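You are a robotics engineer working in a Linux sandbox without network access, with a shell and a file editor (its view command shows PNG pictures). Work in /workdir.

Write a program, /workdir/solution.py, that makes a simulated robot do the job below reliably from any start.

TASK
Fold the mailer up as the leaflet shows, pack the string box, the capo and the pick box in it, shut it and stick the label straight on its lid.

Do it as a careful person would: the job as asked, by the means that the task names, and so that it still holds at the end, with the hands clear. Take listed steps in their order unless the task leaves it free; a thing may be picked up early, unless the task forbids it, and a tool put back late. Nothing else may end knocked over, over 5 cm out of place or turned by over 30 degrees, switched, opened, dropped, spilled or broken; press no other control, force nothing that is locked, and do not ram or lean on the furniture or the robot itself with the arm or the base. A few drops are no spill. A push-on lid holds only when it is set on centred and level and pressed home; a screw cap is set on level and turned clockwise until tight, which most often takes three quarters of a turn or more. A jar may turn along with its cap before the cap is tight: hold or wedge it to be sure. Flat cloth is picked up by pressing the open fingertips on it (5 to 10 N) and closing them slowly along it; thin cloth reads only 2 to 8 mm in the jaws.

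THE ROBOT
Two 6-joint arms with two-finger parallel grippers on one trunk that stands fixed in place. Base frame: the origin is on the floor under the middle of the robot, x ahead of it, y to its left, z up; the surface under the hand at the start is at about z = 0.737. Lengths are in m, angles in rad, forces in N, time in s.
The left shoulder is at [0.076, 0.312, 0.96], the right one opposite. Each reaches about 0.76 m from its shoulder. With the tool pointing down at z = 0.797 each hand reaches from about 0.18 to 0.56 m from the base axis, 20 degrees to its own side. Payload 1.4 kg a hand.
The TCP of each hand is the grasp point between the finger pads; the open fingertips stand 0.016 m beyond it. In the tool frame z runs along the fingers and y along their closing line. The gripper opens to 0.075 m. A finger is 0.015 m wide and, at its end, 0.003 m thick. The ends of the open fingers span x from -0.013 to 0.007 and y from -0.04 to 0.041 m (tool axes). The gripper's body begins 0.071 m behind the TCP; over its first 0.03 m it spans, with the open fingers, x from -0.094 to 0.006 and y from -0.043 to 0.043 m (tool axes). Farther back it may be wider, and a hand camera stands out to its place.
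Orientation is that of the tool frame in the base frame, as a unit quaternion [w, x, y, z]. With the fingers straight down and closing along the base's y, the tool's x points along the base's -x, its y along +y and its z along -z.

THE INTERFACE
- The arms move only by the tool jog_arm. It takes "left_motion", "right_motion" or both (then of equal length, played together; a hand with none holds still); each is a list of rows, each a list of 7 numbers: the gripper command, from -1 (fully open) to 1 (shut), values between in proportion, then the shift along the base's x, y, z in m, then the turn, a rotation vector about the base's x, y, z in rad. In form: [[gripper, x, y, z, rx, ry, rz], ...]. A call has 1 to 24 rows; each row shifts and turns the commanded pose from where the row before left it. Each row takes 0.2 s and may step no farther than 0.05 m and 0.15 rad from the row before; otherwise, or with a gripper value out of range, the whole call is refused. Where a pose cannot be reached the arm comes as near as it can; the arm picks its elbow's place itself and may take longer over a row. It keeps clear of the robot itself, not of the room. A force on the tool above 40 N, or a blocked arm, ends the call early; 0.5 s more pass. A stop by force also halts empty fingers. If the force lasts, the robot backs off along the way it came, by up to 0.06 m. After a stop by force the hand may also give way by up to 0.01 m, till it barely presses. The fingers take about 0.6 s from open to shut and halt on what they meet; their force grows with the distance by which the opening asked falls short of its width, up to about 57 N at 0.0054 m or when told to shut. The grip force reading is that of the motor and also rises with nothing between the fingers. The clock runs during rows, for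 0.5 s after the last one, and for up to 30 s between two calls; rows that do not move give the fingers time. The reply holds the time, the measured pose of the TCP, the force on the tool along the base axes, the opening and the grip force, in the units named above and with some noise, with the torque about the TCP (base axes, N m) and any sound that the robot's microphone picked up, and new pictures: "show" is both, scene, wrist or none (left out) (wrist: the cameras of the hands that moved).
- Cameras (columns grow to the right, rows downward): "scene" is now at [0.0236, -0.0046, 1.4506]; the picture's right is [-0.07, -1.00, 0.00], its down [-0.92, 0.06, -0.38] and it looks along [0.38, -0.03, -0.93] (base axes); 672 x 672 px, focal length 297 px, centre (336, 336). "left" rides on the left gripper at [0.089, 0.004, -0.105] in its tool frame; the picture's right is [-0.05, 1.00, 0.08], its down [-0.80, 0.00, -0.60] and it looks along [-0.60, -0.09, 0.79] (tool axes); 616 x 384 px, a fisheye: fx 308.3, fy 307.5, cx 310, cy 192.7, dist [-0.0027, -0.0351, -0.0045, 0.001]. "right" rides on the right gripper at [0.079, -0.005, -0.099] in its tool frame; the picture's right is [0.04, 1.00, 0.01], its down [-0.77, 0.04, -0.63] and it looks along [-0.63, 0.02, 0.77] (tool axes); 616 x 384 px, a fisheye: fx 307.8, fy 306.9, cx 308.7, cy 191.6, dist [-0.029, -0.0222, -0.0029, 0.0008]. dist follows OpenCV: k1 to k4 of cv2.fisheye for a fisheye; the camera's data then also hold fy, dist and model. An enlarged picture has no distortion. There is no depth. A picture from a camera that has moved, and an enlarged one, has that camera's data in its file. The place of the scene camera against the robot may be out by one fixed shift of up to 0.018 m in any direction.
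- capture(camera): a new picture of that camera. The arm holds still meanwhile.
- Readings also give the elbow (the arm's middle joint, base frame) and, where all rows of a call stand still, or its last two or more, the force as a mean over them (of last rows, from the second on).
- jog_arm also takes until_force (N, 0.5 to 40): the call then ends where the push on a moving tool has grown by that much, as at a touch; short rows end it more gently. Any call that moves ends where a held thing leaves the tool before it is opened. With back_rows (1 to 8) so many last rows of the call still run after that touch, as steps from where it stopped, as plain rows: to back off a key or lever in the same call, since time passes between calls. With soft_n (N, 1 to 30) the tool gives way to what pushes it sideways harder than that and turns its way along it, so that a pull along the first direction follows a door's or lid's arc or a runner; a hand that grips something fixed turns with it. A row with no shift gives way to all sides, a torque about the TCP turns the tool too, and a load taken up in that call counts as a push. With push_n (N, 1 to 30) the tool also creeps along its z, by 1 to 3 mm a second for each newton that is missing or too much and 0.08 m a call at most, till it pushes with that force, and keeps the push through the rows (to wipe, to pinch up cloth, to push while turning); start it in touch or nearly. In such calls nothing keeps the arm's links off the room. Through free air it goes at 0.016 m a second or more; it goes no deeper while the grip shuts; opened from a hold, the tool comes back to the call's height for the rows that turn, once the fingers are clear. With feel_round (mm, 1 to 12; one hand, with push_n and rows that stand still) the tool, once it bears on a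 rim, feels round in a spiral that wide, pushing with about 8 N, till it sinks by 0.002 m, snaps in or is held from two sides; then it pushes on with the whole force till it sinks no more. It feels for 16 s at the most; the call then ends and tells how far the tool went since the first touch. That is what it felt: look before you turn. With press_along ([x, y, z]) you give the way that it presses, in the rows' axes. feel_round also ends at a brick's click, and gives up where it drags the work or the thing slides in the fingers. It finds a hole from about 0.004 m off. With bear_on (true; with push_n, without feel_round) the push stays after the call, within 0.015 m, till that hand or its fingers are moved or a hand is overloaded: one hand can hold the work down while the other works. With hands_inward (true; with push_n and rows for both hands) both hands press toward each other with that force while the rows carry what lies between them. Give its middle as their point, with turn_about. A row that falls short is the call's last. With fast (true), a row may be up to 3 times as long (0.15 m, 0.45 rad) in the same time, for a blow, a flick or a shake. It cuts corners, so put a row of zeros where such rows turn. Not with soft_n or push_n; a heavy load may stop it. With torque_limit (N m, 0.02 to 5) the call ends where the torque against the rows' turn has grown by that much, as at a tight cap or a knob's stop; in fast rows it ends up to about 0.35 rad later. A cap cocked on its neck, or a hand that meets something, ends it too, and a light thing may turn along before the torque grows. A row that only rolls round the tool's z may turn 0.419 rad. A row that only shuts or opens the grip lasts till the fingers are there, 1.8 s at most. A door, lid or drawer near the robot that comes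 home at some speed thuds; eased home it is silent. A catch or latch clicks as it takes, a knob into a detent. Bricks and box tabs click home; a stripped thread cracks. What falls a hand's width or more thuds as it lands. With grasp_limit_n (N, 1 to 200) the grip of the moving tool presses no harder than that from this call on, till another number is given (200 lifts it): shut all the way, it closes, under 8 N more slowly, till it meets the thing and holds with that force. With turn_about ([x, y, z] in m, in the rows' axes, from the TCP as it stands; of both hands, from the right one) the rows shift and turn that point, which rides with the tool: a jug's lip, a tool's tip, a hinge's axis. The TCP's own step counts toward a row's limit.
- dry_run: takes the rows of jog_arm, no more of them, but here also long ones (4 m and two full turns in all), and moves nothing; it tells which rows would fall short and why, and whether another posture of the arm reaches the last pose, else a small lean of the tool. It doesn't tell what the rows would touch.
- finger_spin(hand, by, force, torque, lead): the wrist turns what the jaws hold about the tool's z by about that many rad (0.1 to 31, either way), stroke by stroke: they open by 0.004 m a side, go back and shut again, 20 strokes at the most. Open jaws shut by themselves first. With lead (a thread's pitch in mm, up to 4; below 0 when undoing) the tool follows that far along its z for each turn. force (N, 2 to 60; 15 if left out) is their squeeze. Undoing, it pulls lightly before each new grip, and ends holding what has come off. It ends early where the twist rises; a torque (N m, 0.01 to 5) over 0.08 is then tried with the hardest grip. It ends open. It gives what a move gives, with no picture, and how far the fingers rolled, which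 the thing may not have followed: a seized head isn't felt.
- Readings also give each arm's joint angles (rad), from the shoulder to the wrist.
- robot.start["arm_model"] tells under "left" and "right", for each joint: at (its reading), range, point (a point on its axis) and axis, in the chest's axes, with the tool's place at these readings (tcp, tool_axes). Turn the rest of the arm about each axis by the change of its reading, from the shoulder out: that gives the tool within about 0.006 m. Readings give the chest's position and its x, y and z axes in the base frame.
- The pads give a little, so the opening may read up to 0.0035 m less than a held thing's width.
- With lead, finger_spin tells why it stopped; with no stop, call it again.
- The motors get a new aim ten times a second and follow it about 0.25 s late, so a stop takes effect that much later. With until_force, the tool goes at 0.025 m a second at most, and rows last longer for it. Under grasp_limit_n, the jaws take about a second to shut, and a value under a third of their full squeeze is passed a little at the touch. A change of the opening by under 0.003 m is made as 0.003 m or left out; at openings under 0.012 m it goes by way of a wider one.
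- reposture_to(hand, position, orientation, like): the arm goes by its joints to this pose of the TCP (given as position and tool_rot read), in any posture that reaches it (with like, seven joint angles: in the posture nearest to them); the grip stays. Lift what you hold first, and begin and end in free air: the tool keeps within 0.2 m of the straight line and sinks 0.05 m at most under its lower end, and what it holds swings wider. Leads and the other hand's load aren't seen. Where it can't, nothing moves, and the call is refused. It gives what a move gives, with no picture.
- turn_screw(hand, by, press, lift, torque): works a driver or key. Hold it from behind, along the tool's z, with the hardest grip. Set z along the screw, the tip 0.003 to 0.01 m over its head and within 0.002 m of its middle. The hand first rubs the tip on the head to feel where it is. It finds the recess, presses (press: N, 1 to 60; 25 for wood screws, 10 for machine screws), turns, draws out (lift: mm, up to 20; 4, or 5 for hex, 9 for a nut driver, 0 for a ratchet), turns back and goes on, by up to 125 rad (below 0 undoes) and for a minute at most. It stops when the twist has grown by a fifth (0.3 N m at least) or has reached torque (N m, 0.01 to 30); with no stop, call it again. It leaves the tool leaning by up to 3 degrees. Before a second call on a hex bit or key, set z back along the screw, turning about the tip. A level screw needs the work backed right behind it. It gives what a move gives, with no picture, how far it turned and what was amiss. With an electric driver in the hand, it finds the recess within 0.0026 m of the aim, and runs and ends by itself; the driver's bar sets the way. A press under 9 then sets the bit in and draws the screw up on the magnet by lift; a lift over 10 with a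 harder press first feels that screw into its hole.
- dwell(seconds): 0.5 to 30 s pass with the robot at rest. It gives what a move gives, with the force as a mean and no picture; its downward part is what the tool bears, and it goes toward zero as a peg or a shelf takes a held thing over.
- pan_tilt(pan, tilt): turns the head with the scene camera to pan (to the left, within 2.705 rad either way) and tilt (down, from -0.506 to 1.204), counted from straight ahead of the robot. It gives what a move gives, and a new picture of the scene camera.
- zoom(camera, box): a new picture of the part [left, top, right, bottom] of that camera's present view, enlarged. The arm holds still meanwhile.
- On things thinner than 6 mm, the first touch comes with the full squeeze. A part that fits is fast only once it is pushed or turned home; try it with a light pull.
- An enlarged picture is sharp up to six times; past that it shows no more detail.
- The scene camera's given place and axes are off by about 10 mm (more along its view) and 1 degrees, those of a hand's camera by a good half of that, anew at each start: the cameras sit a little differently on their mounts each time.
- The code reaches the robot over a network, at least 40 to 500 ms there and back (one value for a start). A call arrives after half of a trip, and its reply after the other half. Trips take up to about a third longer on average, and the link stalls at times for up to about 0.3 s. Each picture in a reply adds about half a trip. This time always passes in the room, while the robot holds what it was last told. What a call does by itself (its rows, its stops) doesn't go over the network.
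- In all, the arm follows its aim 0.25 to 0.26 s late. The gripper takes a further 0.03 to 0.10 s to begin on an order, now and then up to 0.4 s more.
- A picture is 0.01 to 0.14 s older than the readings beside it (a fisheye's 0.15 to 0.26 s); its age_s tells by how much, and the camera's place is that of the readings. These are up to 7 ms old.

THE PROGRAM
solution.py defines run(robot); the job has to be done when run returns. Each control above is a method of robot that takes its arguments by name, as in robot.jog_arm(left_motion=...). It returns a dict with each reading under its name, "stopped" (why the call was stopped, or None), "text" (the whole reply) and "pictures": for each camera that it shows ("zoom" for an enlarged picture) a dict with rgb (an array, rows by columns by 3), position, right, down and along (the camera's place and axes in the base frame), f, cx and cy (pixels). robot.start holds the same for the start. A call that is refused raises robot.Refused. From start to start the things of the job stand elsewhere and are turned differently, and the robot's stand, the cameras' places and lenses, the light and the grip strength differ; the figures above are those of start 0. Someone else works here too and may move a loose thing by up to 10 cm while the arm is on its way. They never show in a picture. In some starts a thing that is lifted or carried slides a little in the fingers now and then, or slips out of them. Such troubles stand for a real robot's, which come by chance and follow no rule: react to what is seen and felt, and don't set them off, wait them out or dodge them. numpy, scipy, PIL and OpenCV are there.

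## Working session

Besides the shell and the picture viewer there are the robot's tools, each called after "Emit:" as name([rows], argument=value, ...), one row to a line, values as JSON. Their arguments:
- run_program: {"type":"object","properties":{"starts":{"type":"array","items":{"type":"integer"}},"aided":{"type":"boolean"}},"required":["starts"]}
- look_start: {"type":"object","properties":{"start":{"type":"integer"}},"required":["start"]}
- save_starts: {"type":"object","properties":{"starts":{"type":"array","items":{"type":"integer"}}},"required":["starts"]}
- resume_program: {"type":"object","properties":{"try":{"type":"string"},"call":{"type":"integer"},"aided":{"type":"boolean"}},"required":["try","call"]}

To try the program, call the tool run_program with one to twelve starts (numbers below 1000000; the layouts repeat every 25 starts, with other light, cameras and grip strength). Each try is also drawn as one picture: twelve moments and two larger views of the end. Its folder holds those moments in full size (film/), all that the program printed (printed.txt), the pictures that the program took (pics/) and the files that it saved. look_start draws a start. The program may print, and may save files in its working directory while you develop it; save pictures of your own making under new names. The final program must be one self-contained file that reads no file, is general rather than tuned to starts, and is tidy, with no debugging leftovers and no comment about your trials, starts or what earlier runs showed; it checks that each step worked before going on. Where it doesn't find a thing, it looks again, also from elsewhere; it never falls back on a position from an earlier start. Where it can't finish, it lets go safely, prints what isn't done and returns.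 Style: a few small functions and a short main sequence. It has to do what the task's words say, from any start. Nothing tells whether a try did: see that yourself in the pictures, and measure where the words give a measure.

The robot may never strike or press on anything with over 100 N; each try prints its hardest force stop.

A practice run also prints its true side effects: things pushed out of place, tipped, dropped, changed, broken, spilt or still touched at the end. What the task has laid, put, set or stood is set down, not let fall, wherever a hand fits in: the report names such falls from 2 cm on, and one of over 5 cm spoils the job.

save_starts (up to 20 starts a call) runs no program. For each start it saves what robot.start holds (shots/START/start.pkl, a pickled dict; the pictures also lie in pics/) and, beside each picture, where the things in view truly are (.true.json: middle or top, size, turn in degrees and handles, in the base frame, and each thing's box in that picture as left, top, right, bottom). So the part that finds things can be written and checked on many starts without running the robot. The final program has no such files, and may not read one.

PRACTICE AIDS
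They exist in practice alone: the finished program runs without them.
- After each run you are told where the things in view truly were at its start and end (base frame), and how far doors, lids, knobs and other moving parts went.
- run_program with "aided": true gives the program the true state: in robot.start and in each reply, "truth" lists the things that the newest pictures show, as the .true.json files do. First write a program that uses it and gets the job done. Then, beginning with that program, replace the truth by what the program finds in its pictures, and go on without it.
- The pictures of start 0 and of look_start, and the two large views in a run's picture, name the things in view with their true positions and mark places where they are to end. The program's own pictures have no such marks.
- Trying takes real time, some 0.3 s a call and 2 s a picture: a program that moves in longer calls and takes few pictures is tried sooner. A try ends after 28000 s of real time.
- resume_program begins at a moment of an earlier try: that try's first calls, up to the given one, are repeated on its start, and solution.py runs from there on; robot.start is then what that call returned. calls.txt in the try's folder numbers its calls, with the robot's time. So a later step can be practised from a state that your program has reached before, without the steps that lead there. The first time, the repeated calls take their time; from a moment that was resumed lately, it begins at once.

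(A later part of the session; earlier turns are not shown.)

```bash
cd /workdir && cat src/e_rig.py src/h_walls.py
```

```text
# ---------------------------------------------------------------- moving

OPEN = 0.075
TRUNK_CORNER = A([0.185, -0.5, 0.868])


class Pose(NamedTuple):
    """A waypoint: the point between the fingertips, the tool's axes, the opening and the force to press with."""
    p: np.ndarray
    R: np.ndarray
    gap: float = 0.0
    force: np.ndarray = np.zeros(3)

    def toward(self, other, share):
        return Pose(self.p + (other.p - self.p) * share, rot(rotvec(other.R @ self.R.T) * share) @ self.R,
                    other.gap, self.force + (other.force - self.force) * share)

    def moved(self, by=0.0, **changes):
        return self._replace(p=self.p + by, **changes)

    def eased(self, by=0.0, **changes):
        """The pose without its force."""
        return self.moved(by, force=np.zeros(3), **changes)

    def back(self, distance, **changes):
        """The pose drawn back along the fingers."""
        return self.eased(-distance * self.R[:, 2], **changes)

    def carried(self, R, t):
        return Pose(R @ self.p + t, R @ self.R, self.gap, R @ self.force)


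class Way(list):
    """Waypoints in named stretches."""

    def __init__(self, **stretches):
        super().__init__(pose for stretch in stretches.values() for pose in stretch)
        vars(self).update(stretches)

    def carried(self, R, t):
        return Way(**{name: [pose.carried(R, t) for pose in stretch] for name, stretch in vars(self).items()})


class Block(NamedTuple):
    middle: np.ndarray
    axes: np.ndarray
    half: np.ndarray

    def distance(self, points):
        beyond = np.abs((points - self.middle) @ self.axes) - self.half
        return np.linalg.norm(np.maximum(beyond, 0), axis=-1) + np.minimum(beyond.max(-1), 0)


class Rig:
    """The robot, moved by true fingertip poses."""

    sounds = ""

    def __init__(self, robot):
        self.robot, self.now = robot, dict(robot.start)
        self.arms = {h: Arm(self.now, h) for h in HANDS}
        self.world = World(self.arms)
        self.sent = {h: read_pose(self.now, h) for h in HANDS}      # the command, as the readings would give it
        self.goal = {h: Pose(*self.sent[h], OPEN) for h in HANDS}   # where the fingertips are meant to be
        self.obstacles = {"robot": Block(TRUNK_CORNER * UP, np.eye(3), np.abs([*TRUNK_CORNER[:2], 0.035]))}
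        self.table = Block(np.zeros(3), np.eye(3), A([2, 2, 2]))    # the space over the table, until its edge is seen
        self.trim = {h: np.zeros(3) for h in HANDS}                 # what is added to make up for friction
        self.exits = {}                                             # the ways by which hands let go of what they hold
        self.doubts = []                                            # places where a thing was not seen past the arms

    def call(self, control, **arguments):
        self.now.update(getattr(self.robot, control)(**arguments))
        self.sounds += "".join(re.findall(r"heard:.*", self.now["text"]))
        return self.now

    def heard(self, sound):
        """How often this was heard since the last asking."""
        count, self.sounds = self.sounds.count(sound), ""
        return count

    def gap(self, hand):
        return self.now[hand + "_finger_gap"]

    def joints(self, hand):
        return A(self.now[hand + "_joint angles"])[JOINTS]

    def pose(self, hand):
        self.world.reset(self.world.PLAY[hand], 0, 0)
        return self.world.true_pose(hand, self.joints(hand), *read_pose(self.now, hand))

    def command_for(self, hand, pose):
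        """The command that brings the fingertips to a true pose and makes them press as wanted."""
        arm, q = self.arms[hand], self.world.joints_for(hand, pose.p, pose.R, pose.force)
        q -= arm.sag(q)
        if arm.slack(q) < -0.03:
            raise Trouble(f"the {hand} hand cannot reach {np.round(pose.p, 3).tolist()}")
        return arm.forward(np.clip(q, arm.range[:, 0] + 0.01, arm.range[:, 1] - 0.01))[:2]

    def interpolate(self, ways, step, turn, last):
        """Cut the hands' ways into steps that they take together."""
        steps = {h: [] for h in ways}
        for k in range(max(map(len, ways.values()))):
            to = {h: way[min(k, len(way) - 1)] for h, way in ways.items()}
            n = max(max((np.linalg.norm(to[h].p - last[h].p) + 0.002 * np.linalg.norm(to[h].force - last[h].force)) / step,
                        np.linalg.norm(rotvec(to[h].R @ last[h].R.T)) / turn, k == 0 or to[h].gap != last[h].gap) for h in ways)
            for h in ways:
                steps[h] += [last[h].toward(to[h], s) for s in np.linspace(0, 1, int(np.ceil(n - 1e-3)) + 1)[1:]]
            last = to
        return steps

    def rows(self, hand, poses):
        """The rows that take a hand's command through these poses."""
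        rows = []
        for pose, (p1, R1) in [(pose, self.command_for(hand, pose.moved(self.trim[hand]))) for pose in poses]:
            p0, R0 = self.sent[hand]
            shift, spin = p1 - R1 @ TIP - (p0 - R0 @ TIP), rotvec(R1 @ R0.T)
            shift, spin = shift / max(1, np.linalg.norm(shift) / 0.0499), spin / max(1, np.linalg.norm(spin) / 0.1499)
            self.sent[hand], self.goal[hand] = (p0 - R0 @ TIP + shift + rot(spin) @ R0 @ TIP, rot(spin) @ R0), pose
            rows.append([float(n) for n in (1 - 2 * pose.gap / OPEN, *shift, *spin)])
        return rows

    def move(self, ways, step=0.035, turn=0.13, wait=0, **options):
        """Take the hands along their waypoints. A stop takes both hands' commands back to where they are."""
        steps = {h: way + way[-1:] * wait for h, way in self.interpolate(ways, step, turn, self.goal).items()}
        while any(steps.values()):
            self.call("jog_arm", **{h + "_motion": self.rows(h, way[:24]) for h, way in steps.items()}, **options)
            done, stopped = 24, self.now["stopped"]
            if stopped or "out of reach" in self.now["text"]:
                meant = dict(self.goal)
                for h in HANDS:
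                    if stopped or h + " hand out of reach" in self.now["text"]:
                        self.sent[h], self.goal[h] = read_pose(self.now, h), Pose(*self.pose(h), meant[h].gap)
                        self.trim[h] = np.zeros(3)
                slip = re.search(r"row (\d+).*left the tool", stopped or "")
                if not slip:
                    raise Trouble("an arm was stopped on its way")
                done = int(slip[1])
                self.move({h: [steps[h][done - 1] if h in steps else meant[h]] for h in HANDS}, step=0.015)
            steps = {h: way[done:] for h, way in steps.items()}

    def push(self, hand, way, **options):
        """Move a hand that pushes the card, while the hand that holds the card down pushes back."""
        hold = self.goal[OTHER[hand]]
        self.move({hand: way, OTHER[hand]: [hold.moved(force=hold.force * UP - 0.8 * pose.force * LEVEL) for pose in way]}, **options)

    def settle(self, *hands, within=0.0015, most=0.008):
        """Make up for the joints' friction; a hand that presses down keeps its height."""
        for _ in range(4):
            miss = {h: (self.goal[h].p - self.pose(h)[0]) * (LEVEL if self.goal[h].force.any() else 1) for h in hands}
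            miss = {h: m for h, m in miss.items() if np.linalg.norm(m) > within}
            if not miss:
                return
            for h in miss:
                self.trim[h] = np.clip(self.trim[h] + miss[h], -most, most)
            self.move({h: [self.goal[h]] for h in miss})

    def track(self, hand, way, stride=0.014, most=0.03):
        """Push card along waypoints, making up for what the hand stays behind, while the other hand holds against it."""
        other, path = OTHER[hand], self.interpolate({hand: way}, stride / 8, 0.035, self.goal)[hand]
        places, (p0, R0) = A([pose.p for pose in path]), self.pose(other)
        reached, stalls, drift = 0, 0, np.zeros(3)
        while reached < len(path) - 2 and stalls < 4:
            aim = min(reached + 8, len(path) - 1)
            self.push(hand, [path[aim].moved(drift)], step=stride / 1.5)
            p1, R1 = self.pose(other)
            drift = (p1 - p0 + np.cross(rotvec(R1 @ R0.T) * UP, places[aim] - p0) * (self.gap(other) > 0.001)) * LEVEL
            trim = self.trim[hand] + 0.8 * (self.goal[hand].p - self.pose(hand)[0])
            self.trim[hand] = trim / max(1, np.linalg.norm(trim) / most)
            misses = np.linalg.norm(places[reached:aim + 1] + drift - self.pose(hand)[0], axis=1)
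            gain = (misses - 1e-4 * np.arange(len(misses))).argmin()
            reached, stalls = reached + gain, 0 if gain else stalls + 1
            self.watch(hand, drift)
        self.world.x[self.world.BOX][:3] += (self.pose(other)[0] - p0) * LEVEL

    def watch(self, hand, drift):
        pass

    def room(self, points):
        return np.min([block.distance(points) for block in self.obstacles.values()], 0)

    def rate(self, hand, options, card, tips=0.0):
        """Costs and ball centres of a hand's options (dislike, waypoints). Fingertips that are to touch nothing need that much room."""
        arm, first, radii = self.arms[hand], 0 if tips else 2, np.maximum(RADII, tips * (np.arange(len(RADII)) < 2))
        p, R, gap, force = (A([[pose[k] for pose in way] for _, way in options]) for k in range(4))
        q, sent = arm.inverse(p, R), self.world.joints_for(hand, p, R, force)
        slack, centres = np.minimum(arm.slack(q), arm.slack(sent)).min(1), arm.balls(q, gap)
        lowest = (R[:, :, 2] @ HAND_CORNERS.T + gap[..., None] * (R[:, :, 2] @ CORNER_SPREAD.T)).min(2) + p[..., 2]
        support = np.where(force[..., 2] < -1, -self.table.distance(p), 1)
        room = np.min([2 * (lowest - self.at(0, 0, 4)[2]), (self.room(centres) - radii).min(2), support], (0, 2))
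        cost, fit = np.full(len(options), np.inf), (slack > 0.01) & (room > -0.003)
        near = cKDTree(card).query(centres[fit, :, first:], distance_upper_bound=0.065 + tips)[0] - radii[first:]
        cost[fit] = (short(near, 0.001, 0.0015) + short(near, LEEWAY[first:], 0.007) + short(near, 0.035, 0.025) * (tips > 0)).max(2).sum(1)
        cost += A([o[0] for o in options]) + short(room, 0.02, 0.006) + short(slack, 0.2, 0.07)
        return cost, np.stack([centres, arm.balls(sent, gap)], 2)

    def weigh(self, plans, tips=0.0, least=np.inf):
        """The least cost of the hands' plans (options, card to keep clear of) together, and the ways that have it."""
        plans, rated, ways = {**plans, **{h: ([(0, [self.goal[h]])], None) for h in HANDS if h not in plans}}, [], None
        for hand, (options, card) in plans.items():
            cost, balls = self.rate(hand, options, [-UP] if card is None else card, tips)
            rated.append((hand, np.zeros(1) if card is None else cost, balls))
            if rated[-1][1].min() >= least:
                return np.inf, None
        (one, cost1, balls1), (two, cost2, balls2) = sorted(rated, key=lambda r: len(r[1]))
        for i in np.argsort(cost1)[:30]:
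            for rivals in np.array_split(np.argsort(cost2), 1 + len(cost2) // 100):
                rivals = rivals[cost1[i] + cost2[rivals] < least]
                if not len(rivals):
                    break
                apart = distance_apart(balls1[i], balls2[rivals])
                cost = np.where(apart > -0.003, cost1[i] + cost2[rivals] + short(apart, 0.04, 0.006), np.inf)
                if cost.min() < least:
                    least, ways = cost.min(), {one: plans[one][0][i][1], two: plans[two][0][rivals[cost.argmin()]][1]}
        return (least, ways) if ways else (np.inf, None)

    def best(self, plans, tips=0.0):
        ways = self.weigh(plans, tips)[1]
        if not ways:
            raise Trouble("the arms have no room for a move")
        return {h: ways[h] for h in plans}

    def travel(self, targets, tips=0.004):
        """Take the hands to these poses through free air, with that much room for the fingertips and what they hold."""
        def ways(hand):
            arm, a, b = self.arms[hand], self.goal[hand], targets[hand]
            q0, q1 = arm.inverse(a.p, a.R), arm.inverse(b.p, b.R)
            line = q0 + np.outer(np.interp(range(1, 27), (4, 23), (0, 1)), q1 - q0)
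            for lift, aside, fold_in in product((0, 0.07, 0.15, 0.25, 0.4, 0.6), (0, 0.15, 0.35), (0, 0.5, 1)):
                detour = A([-aside, -lift * (1 + fold_in), lift * fold_in * 1.2, 0, 0, 0])
                q = np.clip(line + np.outer(np.interp(range(1, 27), (0, 6, 21, 27), (0, 1, 1, 0)), detour),
                            np.minimum(line, arm.range[:, 0] + 0.15), np.maximum(line, arm.range[:, 1] - 0.15))
                yield 4 * np.abs(detour).sum(), [*map(Pose, *arm.forward(q)[:2], [a.gap] * 12 + [b.gap] * 14), b]
        moving = [h for h in targets if not np.allclose(targets[h].p, self.goal[h].p)]
        if moving:
            self.trim.update({h: np.zeros(3) for h in moving})
            best = self.best({h: (list(ways(h)), self.world.card()) for h in moving}, tips)
            self.move({h: way[2::3] for h, way in best.items()}, step=0.045, turn=0.145)

    def parked(self, hand, swing=0.9):
        """A pose out of the head's sight of the table, turned as near to this far outward as there is room."""
        options = [(3 * abs(angle - swing), [Pose(self.arms[hand].points[0] * LEVEL + turn @ [0.235, 0, 0.95], turn @ DOWN, OPEN)])
                   for angle in np.arange(-0.7, 1.3, 0.1) for turn in [rot(-UP * SIDE[hand] * angle)]]
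        return options[self.rate(hand, options, [-UP])[0].argmin()][1][0]

    def park(self, swing=0.9):
        self.travel({h: self.parked(h, swing) for h in HANDS})

    def view(self, name):
        self.call("dwell", seconds=0.5)
        return self.world.aim(View(self.call("capture", camera=name)["pictures"][name], name, self.now, self.arms))

    def close_view(self, centre, half):
        """An enlarged picture of the scene around a point."""
        head = self.head
        head.p, head.R = head.told
        uv, size = head.project(centre), head.f[0] * half / ((centre - head.p) @ head.R[:, 2])
        corner = np.clip(uv - size, 0, A(head.rgb.shape[1::-1]) - 1 - 2 * size).astype(int)
        box = [int(n) for n in (*corner, *(corner + int(2 * size)))]
        return self.world.aim(View(self.call("zoom", camera="scene", box=box)["pictures"]["zoom"], "scene", self.now, self.arms))

    def turn_head(self, pan, tilt):
        self.head = View(self.call("pan_tilt", pan=pan, tilt=tilt)["pictures"]["scene"], "scene", self.now, self.arms)
        return self.head

    # Places and ways in the mailer's frame (mm, degrees).

    def at(self, u, v, w=0):
        R, t = self.world.box()
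        return t + R @ A([u, v, w]) / 1000

    def way(self, u, v, w=0):
        return self.world.box()[0] @ unit([u, v, w])

    def local(self, p):
        R, t = self.world.box()
        return (p - t) @ R * 1000

# ---------------------------------------------------------------- front and back walls

FORE = {"front": -1, "back": 1}
FINGER_EDGES = np.concatenate([np.linspace(b[k], b[k + 4], 12) for b in hand_blocks(0)[:2] for k in range(12)])


def prise_way(hinge, radius, angle, lean, camera, grip):
    """One finger's pad presses on a flat panel's cut edge and takes it up by friction."""
    R = hinge.tool(84, lean, camera)
    finger = R[:, 1] * np.sign(R[:, 1] @ hinge.flat) * 0.025 - UP * 0.006 * abs(np.sin(rad(lean)))

    def pose(r, a, height, inward=0.0, lift=0.0):
        return Pose(hinge.at(radius + r, a) + UP * (height - CARD / 2) / 1000 - finger, R, 0.05,
                    lift * hinge.along(a + 90) - inward * hinge.along(a))
    return [pose(7, 0, 22), pose(4, 0, 4), pose(4, 0, -4), pose(4, 0, -2, 0, -3.5), pose(-1, 0, -2, grip, -3.5), pose(-1, 0, 7, grip, 1)] + [
        pose(-1, angle * s, 0, grip, 1) for s in (0.3, 0.5, 0.75, 1)]


def prise(rig, hand, way):
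    """Take a flat panel up by its edge; a finger that slips over the edge shoots inward and tries again."""
    inward = unit(way[4].force * LEVEL)
    for _ in range(4):
        rig.move({hand: way[:2]}, step=0.012)
        rig.settle(hand, within=0.0012)
        rig.push(hand, way[2:4], step=0.004)
        rig.push(hand, way[4:5], step=0.004, wait=2)
        before = (rig.pose(hand)[0] - way[5].p) @ inward
        rig.push(hand, way[5:6], step=0.004)
        if (rig.pose(hand)[0] - way[5].p) @ inward < min(0.009, before + 0.004):
            rig.push(hand, way[6:], step=0.01, wait=7)
            rig.trim[hand] *= 0
            return
        rig.push(hand, [way[0].moved(inward * 0.02)], step=0.012)
    raise Trouble("a flap does not come up from the table")


def pinch(rig, hand, way, step=0.012):
    rig.move({hand: way}, step=step, wait=4, grasp_limit_n=200)
    if rig.gap(hand) < 0.001:
        raise Trouble("the fingers close on nothing")


def sweeping(hinge, radius, angle, R, depth, out, force=0.0):
    """The pose in which shut fingers push a panel round its crease, reaching behind it by depth past the edge that faces out."""
    hull = FINGER_EDGES @ R.T * 1000
    behind = hull[hull @ out < depth] @ hinge.along(angle + 90)
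    return Pose(hinge.at(radius, angle, -behind.max()), R, 0.0, force * hinge.along(angle + 90))


def tip_options(rig, wall):
    """Ways to prise a left ear up, take it by its faces, tip its wall up with it and press it flat again."""
    name, f = wall[0] + "earL", FORE[wall]
    hinge, edge, ear = crease(rig, wall, 0), crease(rig, name, 82 * f), crease(rig, name, 87 * f)
    for slant, lean, camera, lift in product((-8, 0, 8), (-24, -12, 0, 12, 24), (1, -1), (44, 54)):
        R, up = ear.tool(56, lean, camera), prise_way(edge, 57.2, 56, slant, camera, 3.5)
        under = [ear.pushing(r, 0, R, 0.07).moved(UP * h) for r, h in ((70, 0.03), (63, 0.004), (45, 0.004))]
        grip = Pose(ear.at(25, 56), R)
        top = hinge.turned(grip, lift)
        down = [Pose(rig.at(-u, f * v, w), up[0].R) for u, v, w in ((128, 58, 70), (132, 64, 30), (138, 69, 4))]
        lying = rig.world.angle(name) < 12
        yield (slant / 5) ** 2 + abs(lean) / 20 + (54 - lift) / 5, Way(
            prise=up * lying, off=[up[-1].eased(rig.way(-1, 0, 1) * 0.015)] * lying + under[:1], pinch=under[1:] + [grip],
            lift=[hinge.turned(grip, lift / 2), top], leave=[top.back(0.045, gap=0.04), down[0]], flatten=down[1:] + [down[2].moved(force=-2 * UP)])


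def tip_wall(rig, wall):
    world, ear = rig.world, wall[0] + "earL"
    spots = [(abs(u - 10) / 30 + (50 - v) / 20, u, FORE[wall] * v) for u in (-10, 20, 50, 80) for v in (30, 48)]
    way = set_to(rig, FOR_WALLS, LEFT, (tip_options(rig, wall), world.card([ear, wall, "outerL"])),
                 (pin_options(rig, spots, 12), world.card(**{wall: 54})))
    if way.prise:
        prise(rig, LEFT, way.prise)
    rig.push(LEFT, way.off, step=0.015)
    pinch(rig, LEFT, way.pinch, 0.01)
    rig.move({LEFT: way.lift}, step=0.008, turn=0.08, wait=14)
    rig.move({LEFT: [way.lift[-1].moved(gap=0.04)]}, wait=1)
    rig.move({LEFT: way.leave}, step=0.025)
    rig.move({LEFT: way.flatten}, step=0.012, wait=5)
    rig.move({LEFT: way.flatten[::-1]}, step=0.015)
    world.expect(**{wall: 18, ear: 9})


def front_options(rig):
    """Ways to push the front wall up and over with one open finger."""
    angles = np.linspace(rig.world.angle("front"), 158, 11)
    for u, lean, camera, first in product((26, 45), (-30, -15, 0, 15, 30), (1, -1), (62, 72)):
        wall = crease(rig, "front", -u)
        push = [wall.pushing(55, a, wall.tool(np.interp(a, (20, 110), (first, 90)), lean, camera), 0.035, 12, 4.5 * (a > angles[0])) for a in angles]
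        near = [push[0].moved(rig.way(0, -1) * 0.012 + UP * h) for h in (0.045, 0)]
        yield (lean / 25) ** 2 + (first - 62 + u - 26) / 10, Way(near=near, push=push)


def fold_front(rig):
    world = rig.world
    spots = [(abs(u - 10) / 30 + abs(v - 10) / 20, u, v) for u in (-10, 15, 40) for v in (10, 25)]
    way = set_to(rig, FOR_WALLS, LEFT, (front_options(rig), world.card(["front", "fearL", "fearR"])),
                 (pin_options(rig, spots, 18), world.card(front=145)))
    rig.move({LEFT: way.near}, step=0.015)
    rig.track(LEFT, way.push)
    rig.call("dwell", seconds=4)
    rig.trim[LEFT] *= 0
    upright = min(way.push, key=lambda pose: abs(rig.local(pose.p)[1] + 48))
    back = [pose.eased() for pose in way.push[::-1] if rig.local(pose.p)[1] >= rig.local(upright.p)[1]]
    rig.push(LEFT, back + [upright.eased(UP * 0.04)], step=0.015)
    world.expect(front=85)


def lid_raise_options(rig):
    """Ways to take the lid, and the back wall with it, up by a finger behind its wing."""
    start, table = rig.world.angle("back"), rig.at(0, 0, 3)[2]
    for near, far, tilt, first in product((-0.6, -0.35, -0.1), (-0.1, 0.1), (60, 70), (54, 64)):
        push = []
        for angle in (start - 3, *np.linspace(start + 10, 106, 6)):
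            toward, lean, u, radius, force = (np.interp(angle, (start, 45, 70, 100), values) for values in (
                (near, near / 2, far, far), (first, 80, 75, tilt), (113, 110, 103, 96), (130, 130, 125, 120), (0, 2, 2, 2)))
            pose = sweeping(crease(rig, "back", -u), radius, angle, tilted(rig, (-1, toward), lean, (0, -1)), 133 - u, rig.way(-1, 0), force)
            push.append(pose.moved(UP * max(0, table - pose.p[2])))
        yield (64 - first) / 5 - 2 * near - 4 * far, Way(
            near=[push[0].moved(rig.way(-1, 0, 0.8) * 0.06), push[0].moved(rig.way(-1, 0, 0.2) * 0.03), push[0]], push=push[1:],
            leave=[push[-2].eased(), push[-4].eased(), push[-4].eased(rig.way(-1, 0) * 0.055)])


def raise_lid(rig):
    world = rig.world
    spots = [(u / 60 + abs(v - 10) / 20, u, v) for u in (20, 55, 85, 130) for v in (10, -15)]
    way = set_to(rig, FOR_WALLS, LEFT, (lid_raise_options(rig), world.card(["back", "lid", "tuck", "wingL", "bearL"])),
                 (pin_options(rig, spots, 14), world.card(back=106)))
    rig.move({LEFT: way.near}, step=0.015)
    rig.move({LEFT: way.push}, step=0.015, wait=18)
    rig.move({LEFT: way.leave}, step=0.025)
    world.expect(back=55)


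def lid_over_options(rig):
    """Ways to lay the standing lid over the floor, by a finger that slides from behind its tuck flap toward the wall."""
    start, out = rig.world.angle("back"), rig.way(-1, 0)
    for toward, first, camera in product((-0.25, -0.05, 0.15), (55, 68, 80), (0, 1, 3)):
        push = [sweeping(crease(rig, "back", -u), radius, angle, tilted(rig, (-1, toward), tilt, (-roll * camera, -1)), 27, out, force)
                for angle, radius, u, tilt, roll, force in (
                    (start - 5, 190, 56, first, 0, 0), ((start + 80) / 2, 190, 56, first, 0, 1), (88, 190, 56, first, 0, 1),
                    (100, 190, 56, first, 0, 1), (113, 188, 56, first, 0, 1.2), (128, 175, 55, 50, 0.1, 1.3),
                    (139, 135, 45, 35, 0.3, 1.7), (149, 95, 35, 25, 0.7, 2.4), (158, 68, 30, 20, 1, 3.5))]
        yield 1.6 - camera / 3 - 4 * toward, Way(near=[push[0].moved(out * 0.05), push[0]], push=push[1:],
                                                 leave=[pose.eased() for pose in push[-2:0:-1]] + [push[1].eased(out * 0.05)])


def lay_lid_over(rig):
    world = rig.world
    spots = [(abs(u - 186) / 15 + abs(v) / 20, u, v) for u in (175, 186, 200) for v in (0, -25)]
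    way = set_to(rig, FOR_WALLS, LEFT, (lid_over_options(rig), world.card(["back", "lid", "tuck", "wingL", "wingR", "bearL", "bearR"])),
                 (pin_options(rig, spots, 24), world.card(back=145)))
    rig.move({LEFT: way.near}, step=0.015)
    rig.move({LEFT: way.push}, step=0.02, wait=20)
    rig.move({LEFT: way.leave}, step=0.025)
    world.expect(back=85)


def raise_wall(rig, wall):
    """Card springs back, so a wall is folded nearly flat over the floor to stay upright."""
    def step(_):
        if rig.world.angle(wall) < 10:
            tip_wall(rig, wall)
        elif wall == "front":
            fold_front(rig)
        elif rig.world.angle(wall) < 40:
            raise_lid(rig)
        else:
            lay_lid_over(rig)

    def stands(tries):
        look(rig, {wall: np.arange(0, 106, 1.5)}, {wall[0] + "earL": range(0, 50, 4)})
        return rig.world.angle(wall) > 81 - 1.5 * tries
    persist(rig, f"raising the {wall} wall", step, stands, 8)
```

```bash
cd /workdir && cat src/g_hold.py src/i_sides.py
```

```text
# ---------------------------------------------------------------- holding and moving the mailer

END = {LEFT: "L", RIGHT: "R"}
PLACES = A(list(product(np.arange(0.33, 0.52, 0.02), np.arange(-0.26, 0.27, 0.02), rad(np.arange(-130, -49, 8)))))
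# Places (x, y, yaw) where the arms best reach the work.
FOR_WALLS, FOR_SIDES, FOR_LID = A([0.455, -0.02, -1.34]), A([0.435, 0, -1.54]), A([0.425, 0, -1.57])


class Hinge(NamedTuple):
    """Places and tool axes about a point of a crease (mm, degrees; at 0 its panel lies along flat)."""
    point: np.ndarray
    axis: np.ndarray
    flat: np.ndarray

    def along(self, angle):
        return rot(self.axis * rad(angle)) @ self.flat

    def at(self, radius, angle, ahead=0.0):
        return self.point + (self.along(angle) * radius + self.along(angle + 90) * ahead) / 1000

    def next(self, radius, angle):
        """The crease at the far edge of this one's panel."""
        return self._replace(point=self.at(radius, angle))

    def tool(self, angle, lean, camera):
        """The hand stands out at this angle, closes across the crease, leans along it and has its camera that way."""
        return frame(-self.along(angle) - self.axis * np.tan(rad(lean)), x=self.axis * camera)

    def pushing(self, length, angle, R, gap, overlap=0, force=0.0):
        """The pose in which one finger's pad, reaching that far over the panel's far edge, holds it at this angle."""
        z, y = R[:, 2], R[:, 1] * np.sign(np.cross(R[:, 1], R[:, 2]) @ self.axis)
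        inward = z / np.linalg.norm(np.cross(z, self.axis)) if z @ self.along(angle + 90) < 0 else -self.along(angle)
        return Pose(self.at(length, angle, -CARD / 2) + inward * overlap / 1000 + y * gap / 2, R, gap, force * self.along(angle + 90))

    def turned(self, pose, angle):
        R = rot(self.axis * rad(angle))
        return pose.carried(R, self.point - R @ self.point)


def crease(rig, name, place):
    """A panel's crease as it lies now, at this u or v of the pattern."""
    parent, (u, v), (a, b), _ = PANELS[name]
    R, t = rig.world.panels()[parent]
    return Hinge(t + R @ A([place if a else u, v if a else place, CARD / 2]) / 1000, R @ [a, b, 0], R @ [-b, a, 0])


def tilted(rig, toward, tilt, camera):
    """Tool axes for a hand that leans by tilt toward a way (u, v), with its camera toward a way (u, v)."""
    return frame(-rig.way(*toward) * np.sin(rad(tilt)) - UP * np.cos(rad(tilt)), x=rig.way(*camera))


def pressing(p, R, force):
    """Touch first and only then bear down, so that nothing slides."""
    return [Pose(p + 0.018 * UP, R), Pose(p - 0.003 * UP, R), Pose(p, R, 0.0, -force * UP)]


def pin_options(rig, spots, force, height=CARD):
    """Ways for a hand to hold the mailer down at one of these spots (dislike, u, v)."""
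    return [(dislike + (tilt / 35) ** 2, Way(hold=pressing(p, R, force)))
            for dislike, u, v in spots for p in [rig.at(u, v, height)] for tilt, R in LEANS]


def side_parts(hand):
    return [name + END[hand] for name in ("outer", "top", "inner", "fear", "bear")]


def wall_grip_options(rig, hand, force):
    """Ways to grip a finished side wall and press it down, with a twist that keeps the mailer's far end on the table too."""
    s, options = SIDE[hand], []
    for place, lean, camera in product((-24, -10), (12, 20, 26), (s, -s)):
        outer = crease(rig, "outer" + END[hand], place)
        grip = Pose(outer.at(18, 90, 3.3), outer.tool(90, s * lean, camera))
        borne = Pose(grip.p, rot(rig.way(0, -s) * force * 0.005) @ grip.R, 0.0, -force * UP)
        options.append((abs(lean - 20) / 8 + (place + 24) / 20 + (camera != s), Way(hold=[grip.back(0.06, gap=0.04), grip.moved(gap=0.04), grip, borne])))
    return options


def take_hold(rig, ways):
    """Follow ways whose last two poses are the touch and the press."""
    rig.exits.update({h: way[-2::-1] for h, way in ways.items()})
    rig.move({h: way[:-2] for h, way in ways.items()}, step=0.02, grasp_limit_n=200)
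    rig.settle(*ways, within=0.002)
    rig.move({h: way[-2:-1] for h, way in ways.items()}, step=0.008, wait=2)
    rig.move({h: way[-1:] for h, way in ways.items()}, step=0.01)


def draw_back(rig, hand):
    """Ease off and take a hand out of whatever it is in."""
    rig.trim[hand] = np.zeros(3)
    pose = Pose(*rig.pose(hand), min(rig.gap(hand) + 0.015, OPEN))
    options = [(dislike, [pose.back(far).moved(UP * high)])
               for dislike, far, high in ((30, 0, 0.005), (0, 0.06, 0.01), (2, 0.03, 0.04), (4, 0, 0.06), (15, 0.025, 0.005))]
    with suppress(Trouble):
        rig.move({hand: [pose] + options[rig.rate(hand, options, rig.world.card())[0].argmin()][1]}, step=0.012)


def let_go(rig):
    for _ in range(3):
        exits, rig.exits = rig.exits, {}
        with suppress(Trouble):
            if exits:
                rig.move({h: way[:1] for h, way in exits.items()}, step=0.015)
                rig.trim.update({h: np.zeros(3) for h in exits})
                rig.move(exits, step=0.015)
            return rig.park()
        for hand in HANDS:
            draw_back(rig, hand)
    raise Trouble("the arms do not get clear")


def crowding(rig, places):
    """For each of these places, the cost of the mailer coming near other things or the robot, or its floor near the table's edge."""
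    now = rig.world.place()
    middles = places * LEVEL + rig.at(0, 0) * UP
    edges = (rig.world.edges()[0][::3] - rig.at(0, 0)) @ rot(UP * (now - places)) + middles[:, None]
    room = np.minimum(rig.room(edges), edges[..., 0] - 0.12).min(1)
    return short(room, 0.025, 0.008) + short(-rig.table.distance(middles), 0.09, 0.02)


def next_stop(rig, goal):
    """A place on the way to a goal that takes only a small turn and shift."""
    now = rig.world.place()
    turn = (goal[2] - now[2] + np.pi) % (2 * np.pi) - np.pi
    hops = np.ceil(np.hypot(turn / 0.55, np.linalg.norm((goal - now) * LEVEL) / 0.1))
    if hops < 2:
        return A([*goal[:2], now[2] + turn])
    stops = now + A([(x, y, turn / hops) for x, y in product(np.arange(-0.07, 0.075, 0.01), repeat=2)])
    cost = sum(crowding(rig, places) for places in (stops, (stops + now) / 2, stops + UP * turn / hops / 4))
    return stops[(cost + np.linalg.norm((stops - goal) * LEVEL, axis=1) / 0.03).argmin()]


def slide_options(rig, hand, motions):
    """Ways for a hand to press on a level panel on its own side and take that along. The fingers creep on card, so they go farther."""
    panels, middles = rig.world.panels(), A([turn @ rig.at(0, 0) + shift for turn, shift in motions])
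    spots = [("lid", 55, 152), ("lid", 55, 200)] if rig.world.angle("lid") > 80 else [
        ("floor", 55, 0), ("outer", 125, 0), ("front", 70, -88), ("back", 70, 88), ("lid", 40, 150)]
    for (name, u, v), end in product(spots, HANDS):
        R, t = panels.get(name + END[end]) or panels[name]
        spot = t + R @ flat([(SIDE[end] * u, v)])[0] + UP * CARD / 2000
        track = A([turn @ spot + shift for turn, shift in motions])
        track += 0.5 * (track - track[2]) - 0.25 * (middles - middles[2])
        aside, drag = -SIDE[hand] * (motions[2][0] @ (spot - rig.at(0, 0)))[1], 4 * unit(track[-1] - spot + 1e-9) - 10 * UP
        for tilt, R in LEANS[::2] if abs(R[2, 2]) > 0.99 and aside > 0 else []:
            yield 5 - aside / 0.04 + (tilt / 25) ** 2, Way(
                hold=pressing(track[0], R, 10), draw=[Pose(p, R, 0.0, drag) for p in track[1:]], leave=pressing(track[-1], R, 0)[1::-1])


def move_mailer(rig, goal):
    """Take the mailer over the table: by a finished side wall if it is open and has one, else under both hands."""
    world = rig.world
    motions = [motion(world.place(), place) for place in np.linspace(world.place(), goal, 5)]
    if world.angle("outerL") > 80 > world.angle("lid"):
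        plans = [{h: ([(dislike, Way(hold=way, draw=[way[-1].carried(*m) for m in motions[1:]], leave=way.carried(*motions[-1])[-2::-1]))
                       for dislike, way in wall_grip_options(rig, h, 0.5)], world.card(side_parts(h)))}
                 for h in HANDS if world.angle("outer" + END[h]) > 80]
        ways = rig.best(min(plans, key=lambda plan: rig.weigh(plan)[0]))
    else:
        ways = rig.best({h: (list(slide_options(rig, h, motions)), world.card()) for h in HANDS})
    rig.travel({h: way[0] for h, way in ways.items()})
    check_mailer(rig)
    take_hold(rig, {h: way.hold for h, way in ways.items()})
    rig.exits = {}
    rig.move({h: way.draw for h, way in ways.items()}, step=0.008, turn=0.08)
    rig.settle(*ways, within=0.004, most=0.025)
    world.x[world.PLACE], rig.exits = goal, {h: way.leave for h, way in ways.items()}
    let_go(rig)
    look(rig)


def make_room(rig, plans, wish):
    """The hands' ways for a step, after moving the mailer if they reach it much better elsewhere."""
    world, planned = rig.world, rig.world.place()

    def weigh(place, least=np.inf):
        R, t = motion(planned, place)
        return rig.weigh({h: ([(dislike, way.carried(R, t)) for dislike, way in options], card @ R.T + t)
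                          for h, (options, card) in plans.items()}, least=least)
    for bother in (9, 25, 60):
        (least, ways), goal = weigh(world.place()), None
        if least < bother:
            return ways
        dislikes = place_dislikes(rig, wish) + bother
        order = dislikes.copy()
        for _ in range(40):
            k = order.argmin()
            if order[k] >= least:
                break
            cost = dislikes[k] + weigh(PLACES[k], least - dislikes[k])[0]
            least, goal = (cost, PLACES[k]) if cost < least else (least, goal)
            order += 6 * np.exp(-(((PLACES - PLACES[k]) / [0.03, 0.045, 0.2]) ** 2).sum(1))
            order[k] = np.inf
        if goal is None:
            break
        shift_mailer(rig, goal)
    ways = weigh(world.place())[1]
    if not ways:
        raise Trouble("there is no room for the arms to do it")
    return ways


def place_dislikes(rig, wish):
    dislikes = crowding(rig, PLACES) + (((PLACES - wish) / [0.035, 0.05, 0.2]) ** 2).sum(1)
    return dislikes - dislikes.min()


def shift_mailer(rig, goal):
    for _ in range(12):
        stop = next_stop(rig, goal)
        move_mailer(rig, stop)
        if np.allclose(stop[:2], goal[:2]):
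            return
    raise Trouble("the mailer does not turn")


def is_near(seen, thing):
    return seen and np.linalg.norm(seen.middle - thing.middle) < 0.012 and abs(seen.axes[:, 0] @ thing.axes[:, 1]) < 0.15


def make_sure(rig, seen, place):
    """Go on only if a thing is still seen in its place, or was found there again after the arms had hidden it."""
    if not seen and not any(np.linalg.norm(place - doubt) < 0.006 for doubt in rig.doubts):
        rig.doubts.append(place)
        raise Doubt("it is not seen where it was")


def check_mailer(rig):
    """Look past the arms whether the mailer is still in its place."""
    world, before = rig.world, rig.world.x
    world.nudge(rig.close_view(rig.at(0, 50, 30), 0.27), world.SLIDES, (16, 8, 4, 2))
    moved, world.x = np.abs(world.x - before)[world.PLACE], before
    make_sure(rig, (moved < [0.007, 0.007, 0.05]).all(), rig.at(0, 0))


def set_to(rig, wish, hand, work, hold):
    """Bring a hand to the beginning of its work and let the other one hold the mailer. Both plans are (options, card to avoid)."""
    world, other = rig.world, OTHER[hand]
    ways = make_room(rig, {hand: (list(work[0]), work[1]), other: hold}, wish)
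    planned = world.place()
    rig.travel({h: way[0] for h, way in ways.items()})
    check_mailer(rig)
    take_hold(rig, {other: ways[other].carried(*motion(planned, world.place()))})
    world.loosen(0.003, 1)
    world.see(rig.view(hand))
    return ways[hand].carried(*motion(planned, world.place()))


def persist(rig, what, step, is_done, tries=4):
    """Take a step until it is seen to be done. Both are told how often it has been taken before."""
    rig.doubts, failures = [], 0
    while failures < tries and len(rig.doubts) < 12:
        try:
            step(failures)
        except Trouble as trouble:
            print(f"{what}: {trouble}")
            failures -= isinstance(trouble, Doubt)
            for hand in set(HANDS) - set(rig.exits):
                draw_back(rig, hand)
        let_go(rig)
        if is_done(max(failures, 0)):
            return
        failures += 1
    raise Trouble(f"{what} does not work")
# ---------------------------------------------------------------- ears and side walls

def ear_options(rig, hand, wall, peak):
    """Ways to push an ear of a standing wall round with the shut fingertips, low down so that the wall is not bent back.
    For each step the hand leans so that it clears the lid, and turns as little as may be from the step before."""
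    s, name = SIDE[hand], wall[0] + "ear" + END[hand]
    ear, upward, card = crease(rig, name, 72 * FORE[wall]), crease(rig, wall, 0).along(rig.world.angle(wall)), rig.world.card([name], **{wall: 92})
    leans = A([leaning(rig.way(s * np.cos(way), -np.sin(way)), tilt, -s * roll)
               for tilt, way, roll in product(range(8, 65, 8), rad(np.arange(-60, 121, 20)), range(-80, 121, 20))])
    turning = 8 * (3 - np.einsum("aij,bij->ab", leans, leans))
    dislikes, costs, chains = np.zeros(len(leans)), np.zeros(len(leans)), [[]] * len(leans)
    for k, angle in enumerate(np.linspace(rig.world.angle(name) - 16, peak, 14)):
        overhang = (ear.along(angle + 90) @ leans @ FINGER_EDGES[FINGER_EDGES[:, 2] > -0.045].T).max(1)
        dislike = 2 * (1 + leans[:, 2, 2]) + short(-overhang, -0.006, 0.003 if angle > 140 else 0.007)
        pushes = [[pose.back(0.06), pose.back(0.03)] * (k == 0) + [pose] for R in leans for pose in [sweeping(ear, 43, angle, R, 35, upward)]]
        before = (costs + turning).argmin(1)
        costs = (costs + turning).min(1) + np.minimum(rig.rate(hand, list(zip(dislike, pushes)), card)[0], 1000)
        dislikes, chains = dislikes[before] + dislike / 4, [chains[j] + push for j, push in zip(before, pushes)]
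    for j in costs.argsort()[:25]:
        yield dislikes[j], Way(push=chains[j], leave=[pose.moved(UP * 0.005) for pose in chains[j][-2:-5:-1]] + [chains[j][-4].back(0.06)])


def hold_for_side(rig, hand, force):
    """The plan by which the other hand holds the mailer while this one works at its side."""
    other = OTHER[hand]
    if rig.world.angle("outer" + END[other]) > 80:
        return wall_grip_options(rig, other, 22), rig.world.card(side_parts(other))
    return pin_options(rig, [(abs(u - 40) / 30, SIDE[other] * u, -4) for u in (25, 40, 58)], force), rig.world.card(lid=rig.world.angle("lid") + 8)


def fold_ear(rig, hand, wall):
    world, ear = rig.world, wall[0] + "ear" + END[hand]

    def step(tries):
        way = set_to(rig, FOR_SIDES, hand, (ear_options(rig, hand, wall, 170 + 4 * tries), world.card([ear])), hold_for_side(rig, hand, 16))
        rig.move({hand: way.push}, step=0.015, wait=10 + 10 * tries)
        rig.move({hand: way.leave}, step=0.02)
        world.expect(**{ear: 90})

    def is_in(tries):
        look(rig, {ear: range(-30, 121, 3)})
        return world.angle(ear) > 82 - 3 * tries
    persist(rig, f"folding the {hand} {wall} ear in", step, is_in)


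def side_lift_options(rig, hand):
    """Ways to prise a side flap up, bend its inner wall over, take that by the faces and lift the outer wall with it."""
    s, outer = SIDE[hand], crease(rig, "outer" + END[hand], -8)
    lying = rig.world.angle("top" + END[hand]) < 20
    for slant, lean, camera in product((-8, 0, 8), (0, 12, 24, 32), (s, -s)):
        def held(angle, direction, radius=25, gap=0.0, force=0.0):
            return Pose(outer.next(55, angle).at(radius, direction), outer.tool(direction, s * lean, camera), gap, force * outer.along(angle + 90))

        def behind(direction, radius=59.6, overlap=16, angle=0, gap=0.0, force=0.0):
            return outer.next(55, angle).pushing(radius, direction, outer.tool(72, s * lean, camera), gap, overlap, force)
        up = prise_way(outer, 114.6, 20, slant, camera, 8)[:6] + [
            prise_way(outer.next(55, 7), 59.6, a, np.interp(a, (20, 80), (slant, s * lean)), camera, grip)[-1]
            for a, grip in ((10, 7), (30, 5.5), (48, 4.5), (65, 4), (80, 3.5), (93, 2.5))]
        yield (slant / 5) ** 2 + lean / 20, Way(
            prise=up * lying, under=[behind(75, 82, 0, gap=0.05), behind(55, 82, 0), behind(30, 82, 0), behind(8, 69, 0)],
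            bend=[behind(a, angle=lift, force=1.8) for a, lift in ((45, 7), (75, 7), (100, 6), (120, 4), (140, 1), (155, 0), (168, 0))],
            over=[behind(a) for a in (150, 120, 90, 60)] + [held(0, 80, 80), held(0, 88, 75, 0.06), held(0, 88, gap=0.06)], pinch=[held(0, 88)],
            lift=[held(20, 94, force=4.5), held(42, 98, force=4.5), held(62, 102, force=4)],
            leave=[held(34, 100), held(30, 100, gap=0.04), held(30, 92, 75, OPEN)])


def lift_side(rig, hand):
    world, flap = rig.world, side_parts(hand)[:3]
    way = set_to(rig, FOR_SIDES, hand, (side_lift_options(rig, hand), world.card(flap)), hold_for_side(rig, hand, 18))
    if way.prise:
        prise(rig, hand, way.prise)
    rig.push(hand, way.under, step=0.02)
    rig.push(hand, way.bend, step=0.012, wait=18)
    rig.push(hand, way.over, step=0.02)
    pinch(rig, hand, way.pinch)
    rig.push(hand, way.lift, step=0.01, wait=16)
    rig.push(hand, way.leave, step=0.012)
    world.expect(**dict(zip(flap, (28, 66, 0))))


def side_roll_options(rig, hand):
    """Ways to stand a side wall up with one finger, tip its inner wall over with the other and squeeze it home."""
    s, start = SIDE[hand], rig.world.angle("outer" + END[hand])
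    for place, lean, camera in product((-6, -16), (12, 20, 28), (s, -s)):
        outer = crease(rig, "outer" + END[hand], place)

        def fork(angle, tool, gap=OPEN, overlap=12, force=3.5, length=56):
            return outer.pushing(length, angle, outer.tool(tool, s * lean, camera), max(gap, 0.0094), overlap, force).moved(gap=gap)
        yield (lean / 25) ** 2 - (place + 6) / 20, Way(
            near=[fork(start, 85, OPEN, -30, 0, 75), fork(start - 6, 65, OPEN, -15, 0, 66), fork(start - 10, 55, OPEN, 8, 0)],
            stand=[fork(35, 52), fork(55, 46), fork(72, 40), fork(85, 36)],
            roll=[fork(*pose, 2.5) for pose in ((84, 36, 0.04, 12), (84, 55, 0.04, 13), (84, 72, 0.04, 16), (85, 84, 0.044, 22),
                                                (86, 90, 0.044, 32), (87, 90, 0.04, 42))],
            home=[fork(88, 90, 0, 42, 1), fork(90, 93, 0, 50, 0)],
            leave=[fork(90, 90, gap, overlap, 0).moved(outer.flat * out) for gap, overlap, out in (
                (0.03, 48, 0.008), (0.04, 20, 0.015), (0.07, -20, 0.035), (0.07, -70, 0.035))])


def press_home(rig, hand, squeeze, deep):
    """Work the inner wall in over the ears, then stroke it down till its tabs click into the floor."""
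    for _ in range(8):
        rig.move({hand: [squeeze]}, step=0.008, wait=4, grasp_limit_n=200)
        gap = rig.gap(hand)
        if gap < 0.012:
            rig.move({hand: [squeeze, deep.moved(force=-18 * UP)]}, step=0.012, wait=4, grasp_limit_n=22)
            rig.move({hand: [deep]}, step=0.015)
            if rig.heard("click"):
                return
        rig.move({hand: [squeeze.moved(gap=min(gap + 0.016, OPEN))]}, step=0.008, wait=1, grasp_limit_n=200)


def roll_side(rig, hand):
    world, flap = rig.world, side_parts(hand)
    way = set_to(rig, FOR_SIDES, hand, (side_roll_options(rig, hand), world.card(flap)), hold_for_side(rig, hand, 18))
    rig.heard("click")
    rig.move({hand: way.near}, step=0.02)
    rig.track(hand, way.stand)
    rig.trim[hand] *= 0
    rig.move({hand: way.roll}, step=0.008, wait=2)
    press_home(rig, hand, *way.home)
    rig.push(hand, way.leave[:1], wait=3, grasp_limit_n=200)
    rig.move({hand: way.leave}, step=0.02)
    world.expect(**dict(zip(flap, (90, 84, 96))))


def fold_side(rig, hand):
    world = rig.world
    outer, top, inner = side_parts(hand)[:3]

    def step(_):
        (roll_side if world.angle(outer) > 15 and world.angle(top) + world.angle(inner) > 45 else lift_side)(rig, hand)

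    def stands(_):
        look(rig, {outer: range(0, 96, 4), top: range(-int(world.angle(inner)), 181 - int(world.angle(inner)), 6)})
        return world.angle(outer) > 80 and world.angle(top) + world.angle(inner) > 165
    persist(rig, f"folding the {hand} side wall", step, stands, 7)
    world.fix(front=89, back=89, **{outer: 90, top: 84, inner: 96, "fear" + END[hand]: 90, "bear" + END[hand]: 90})
```

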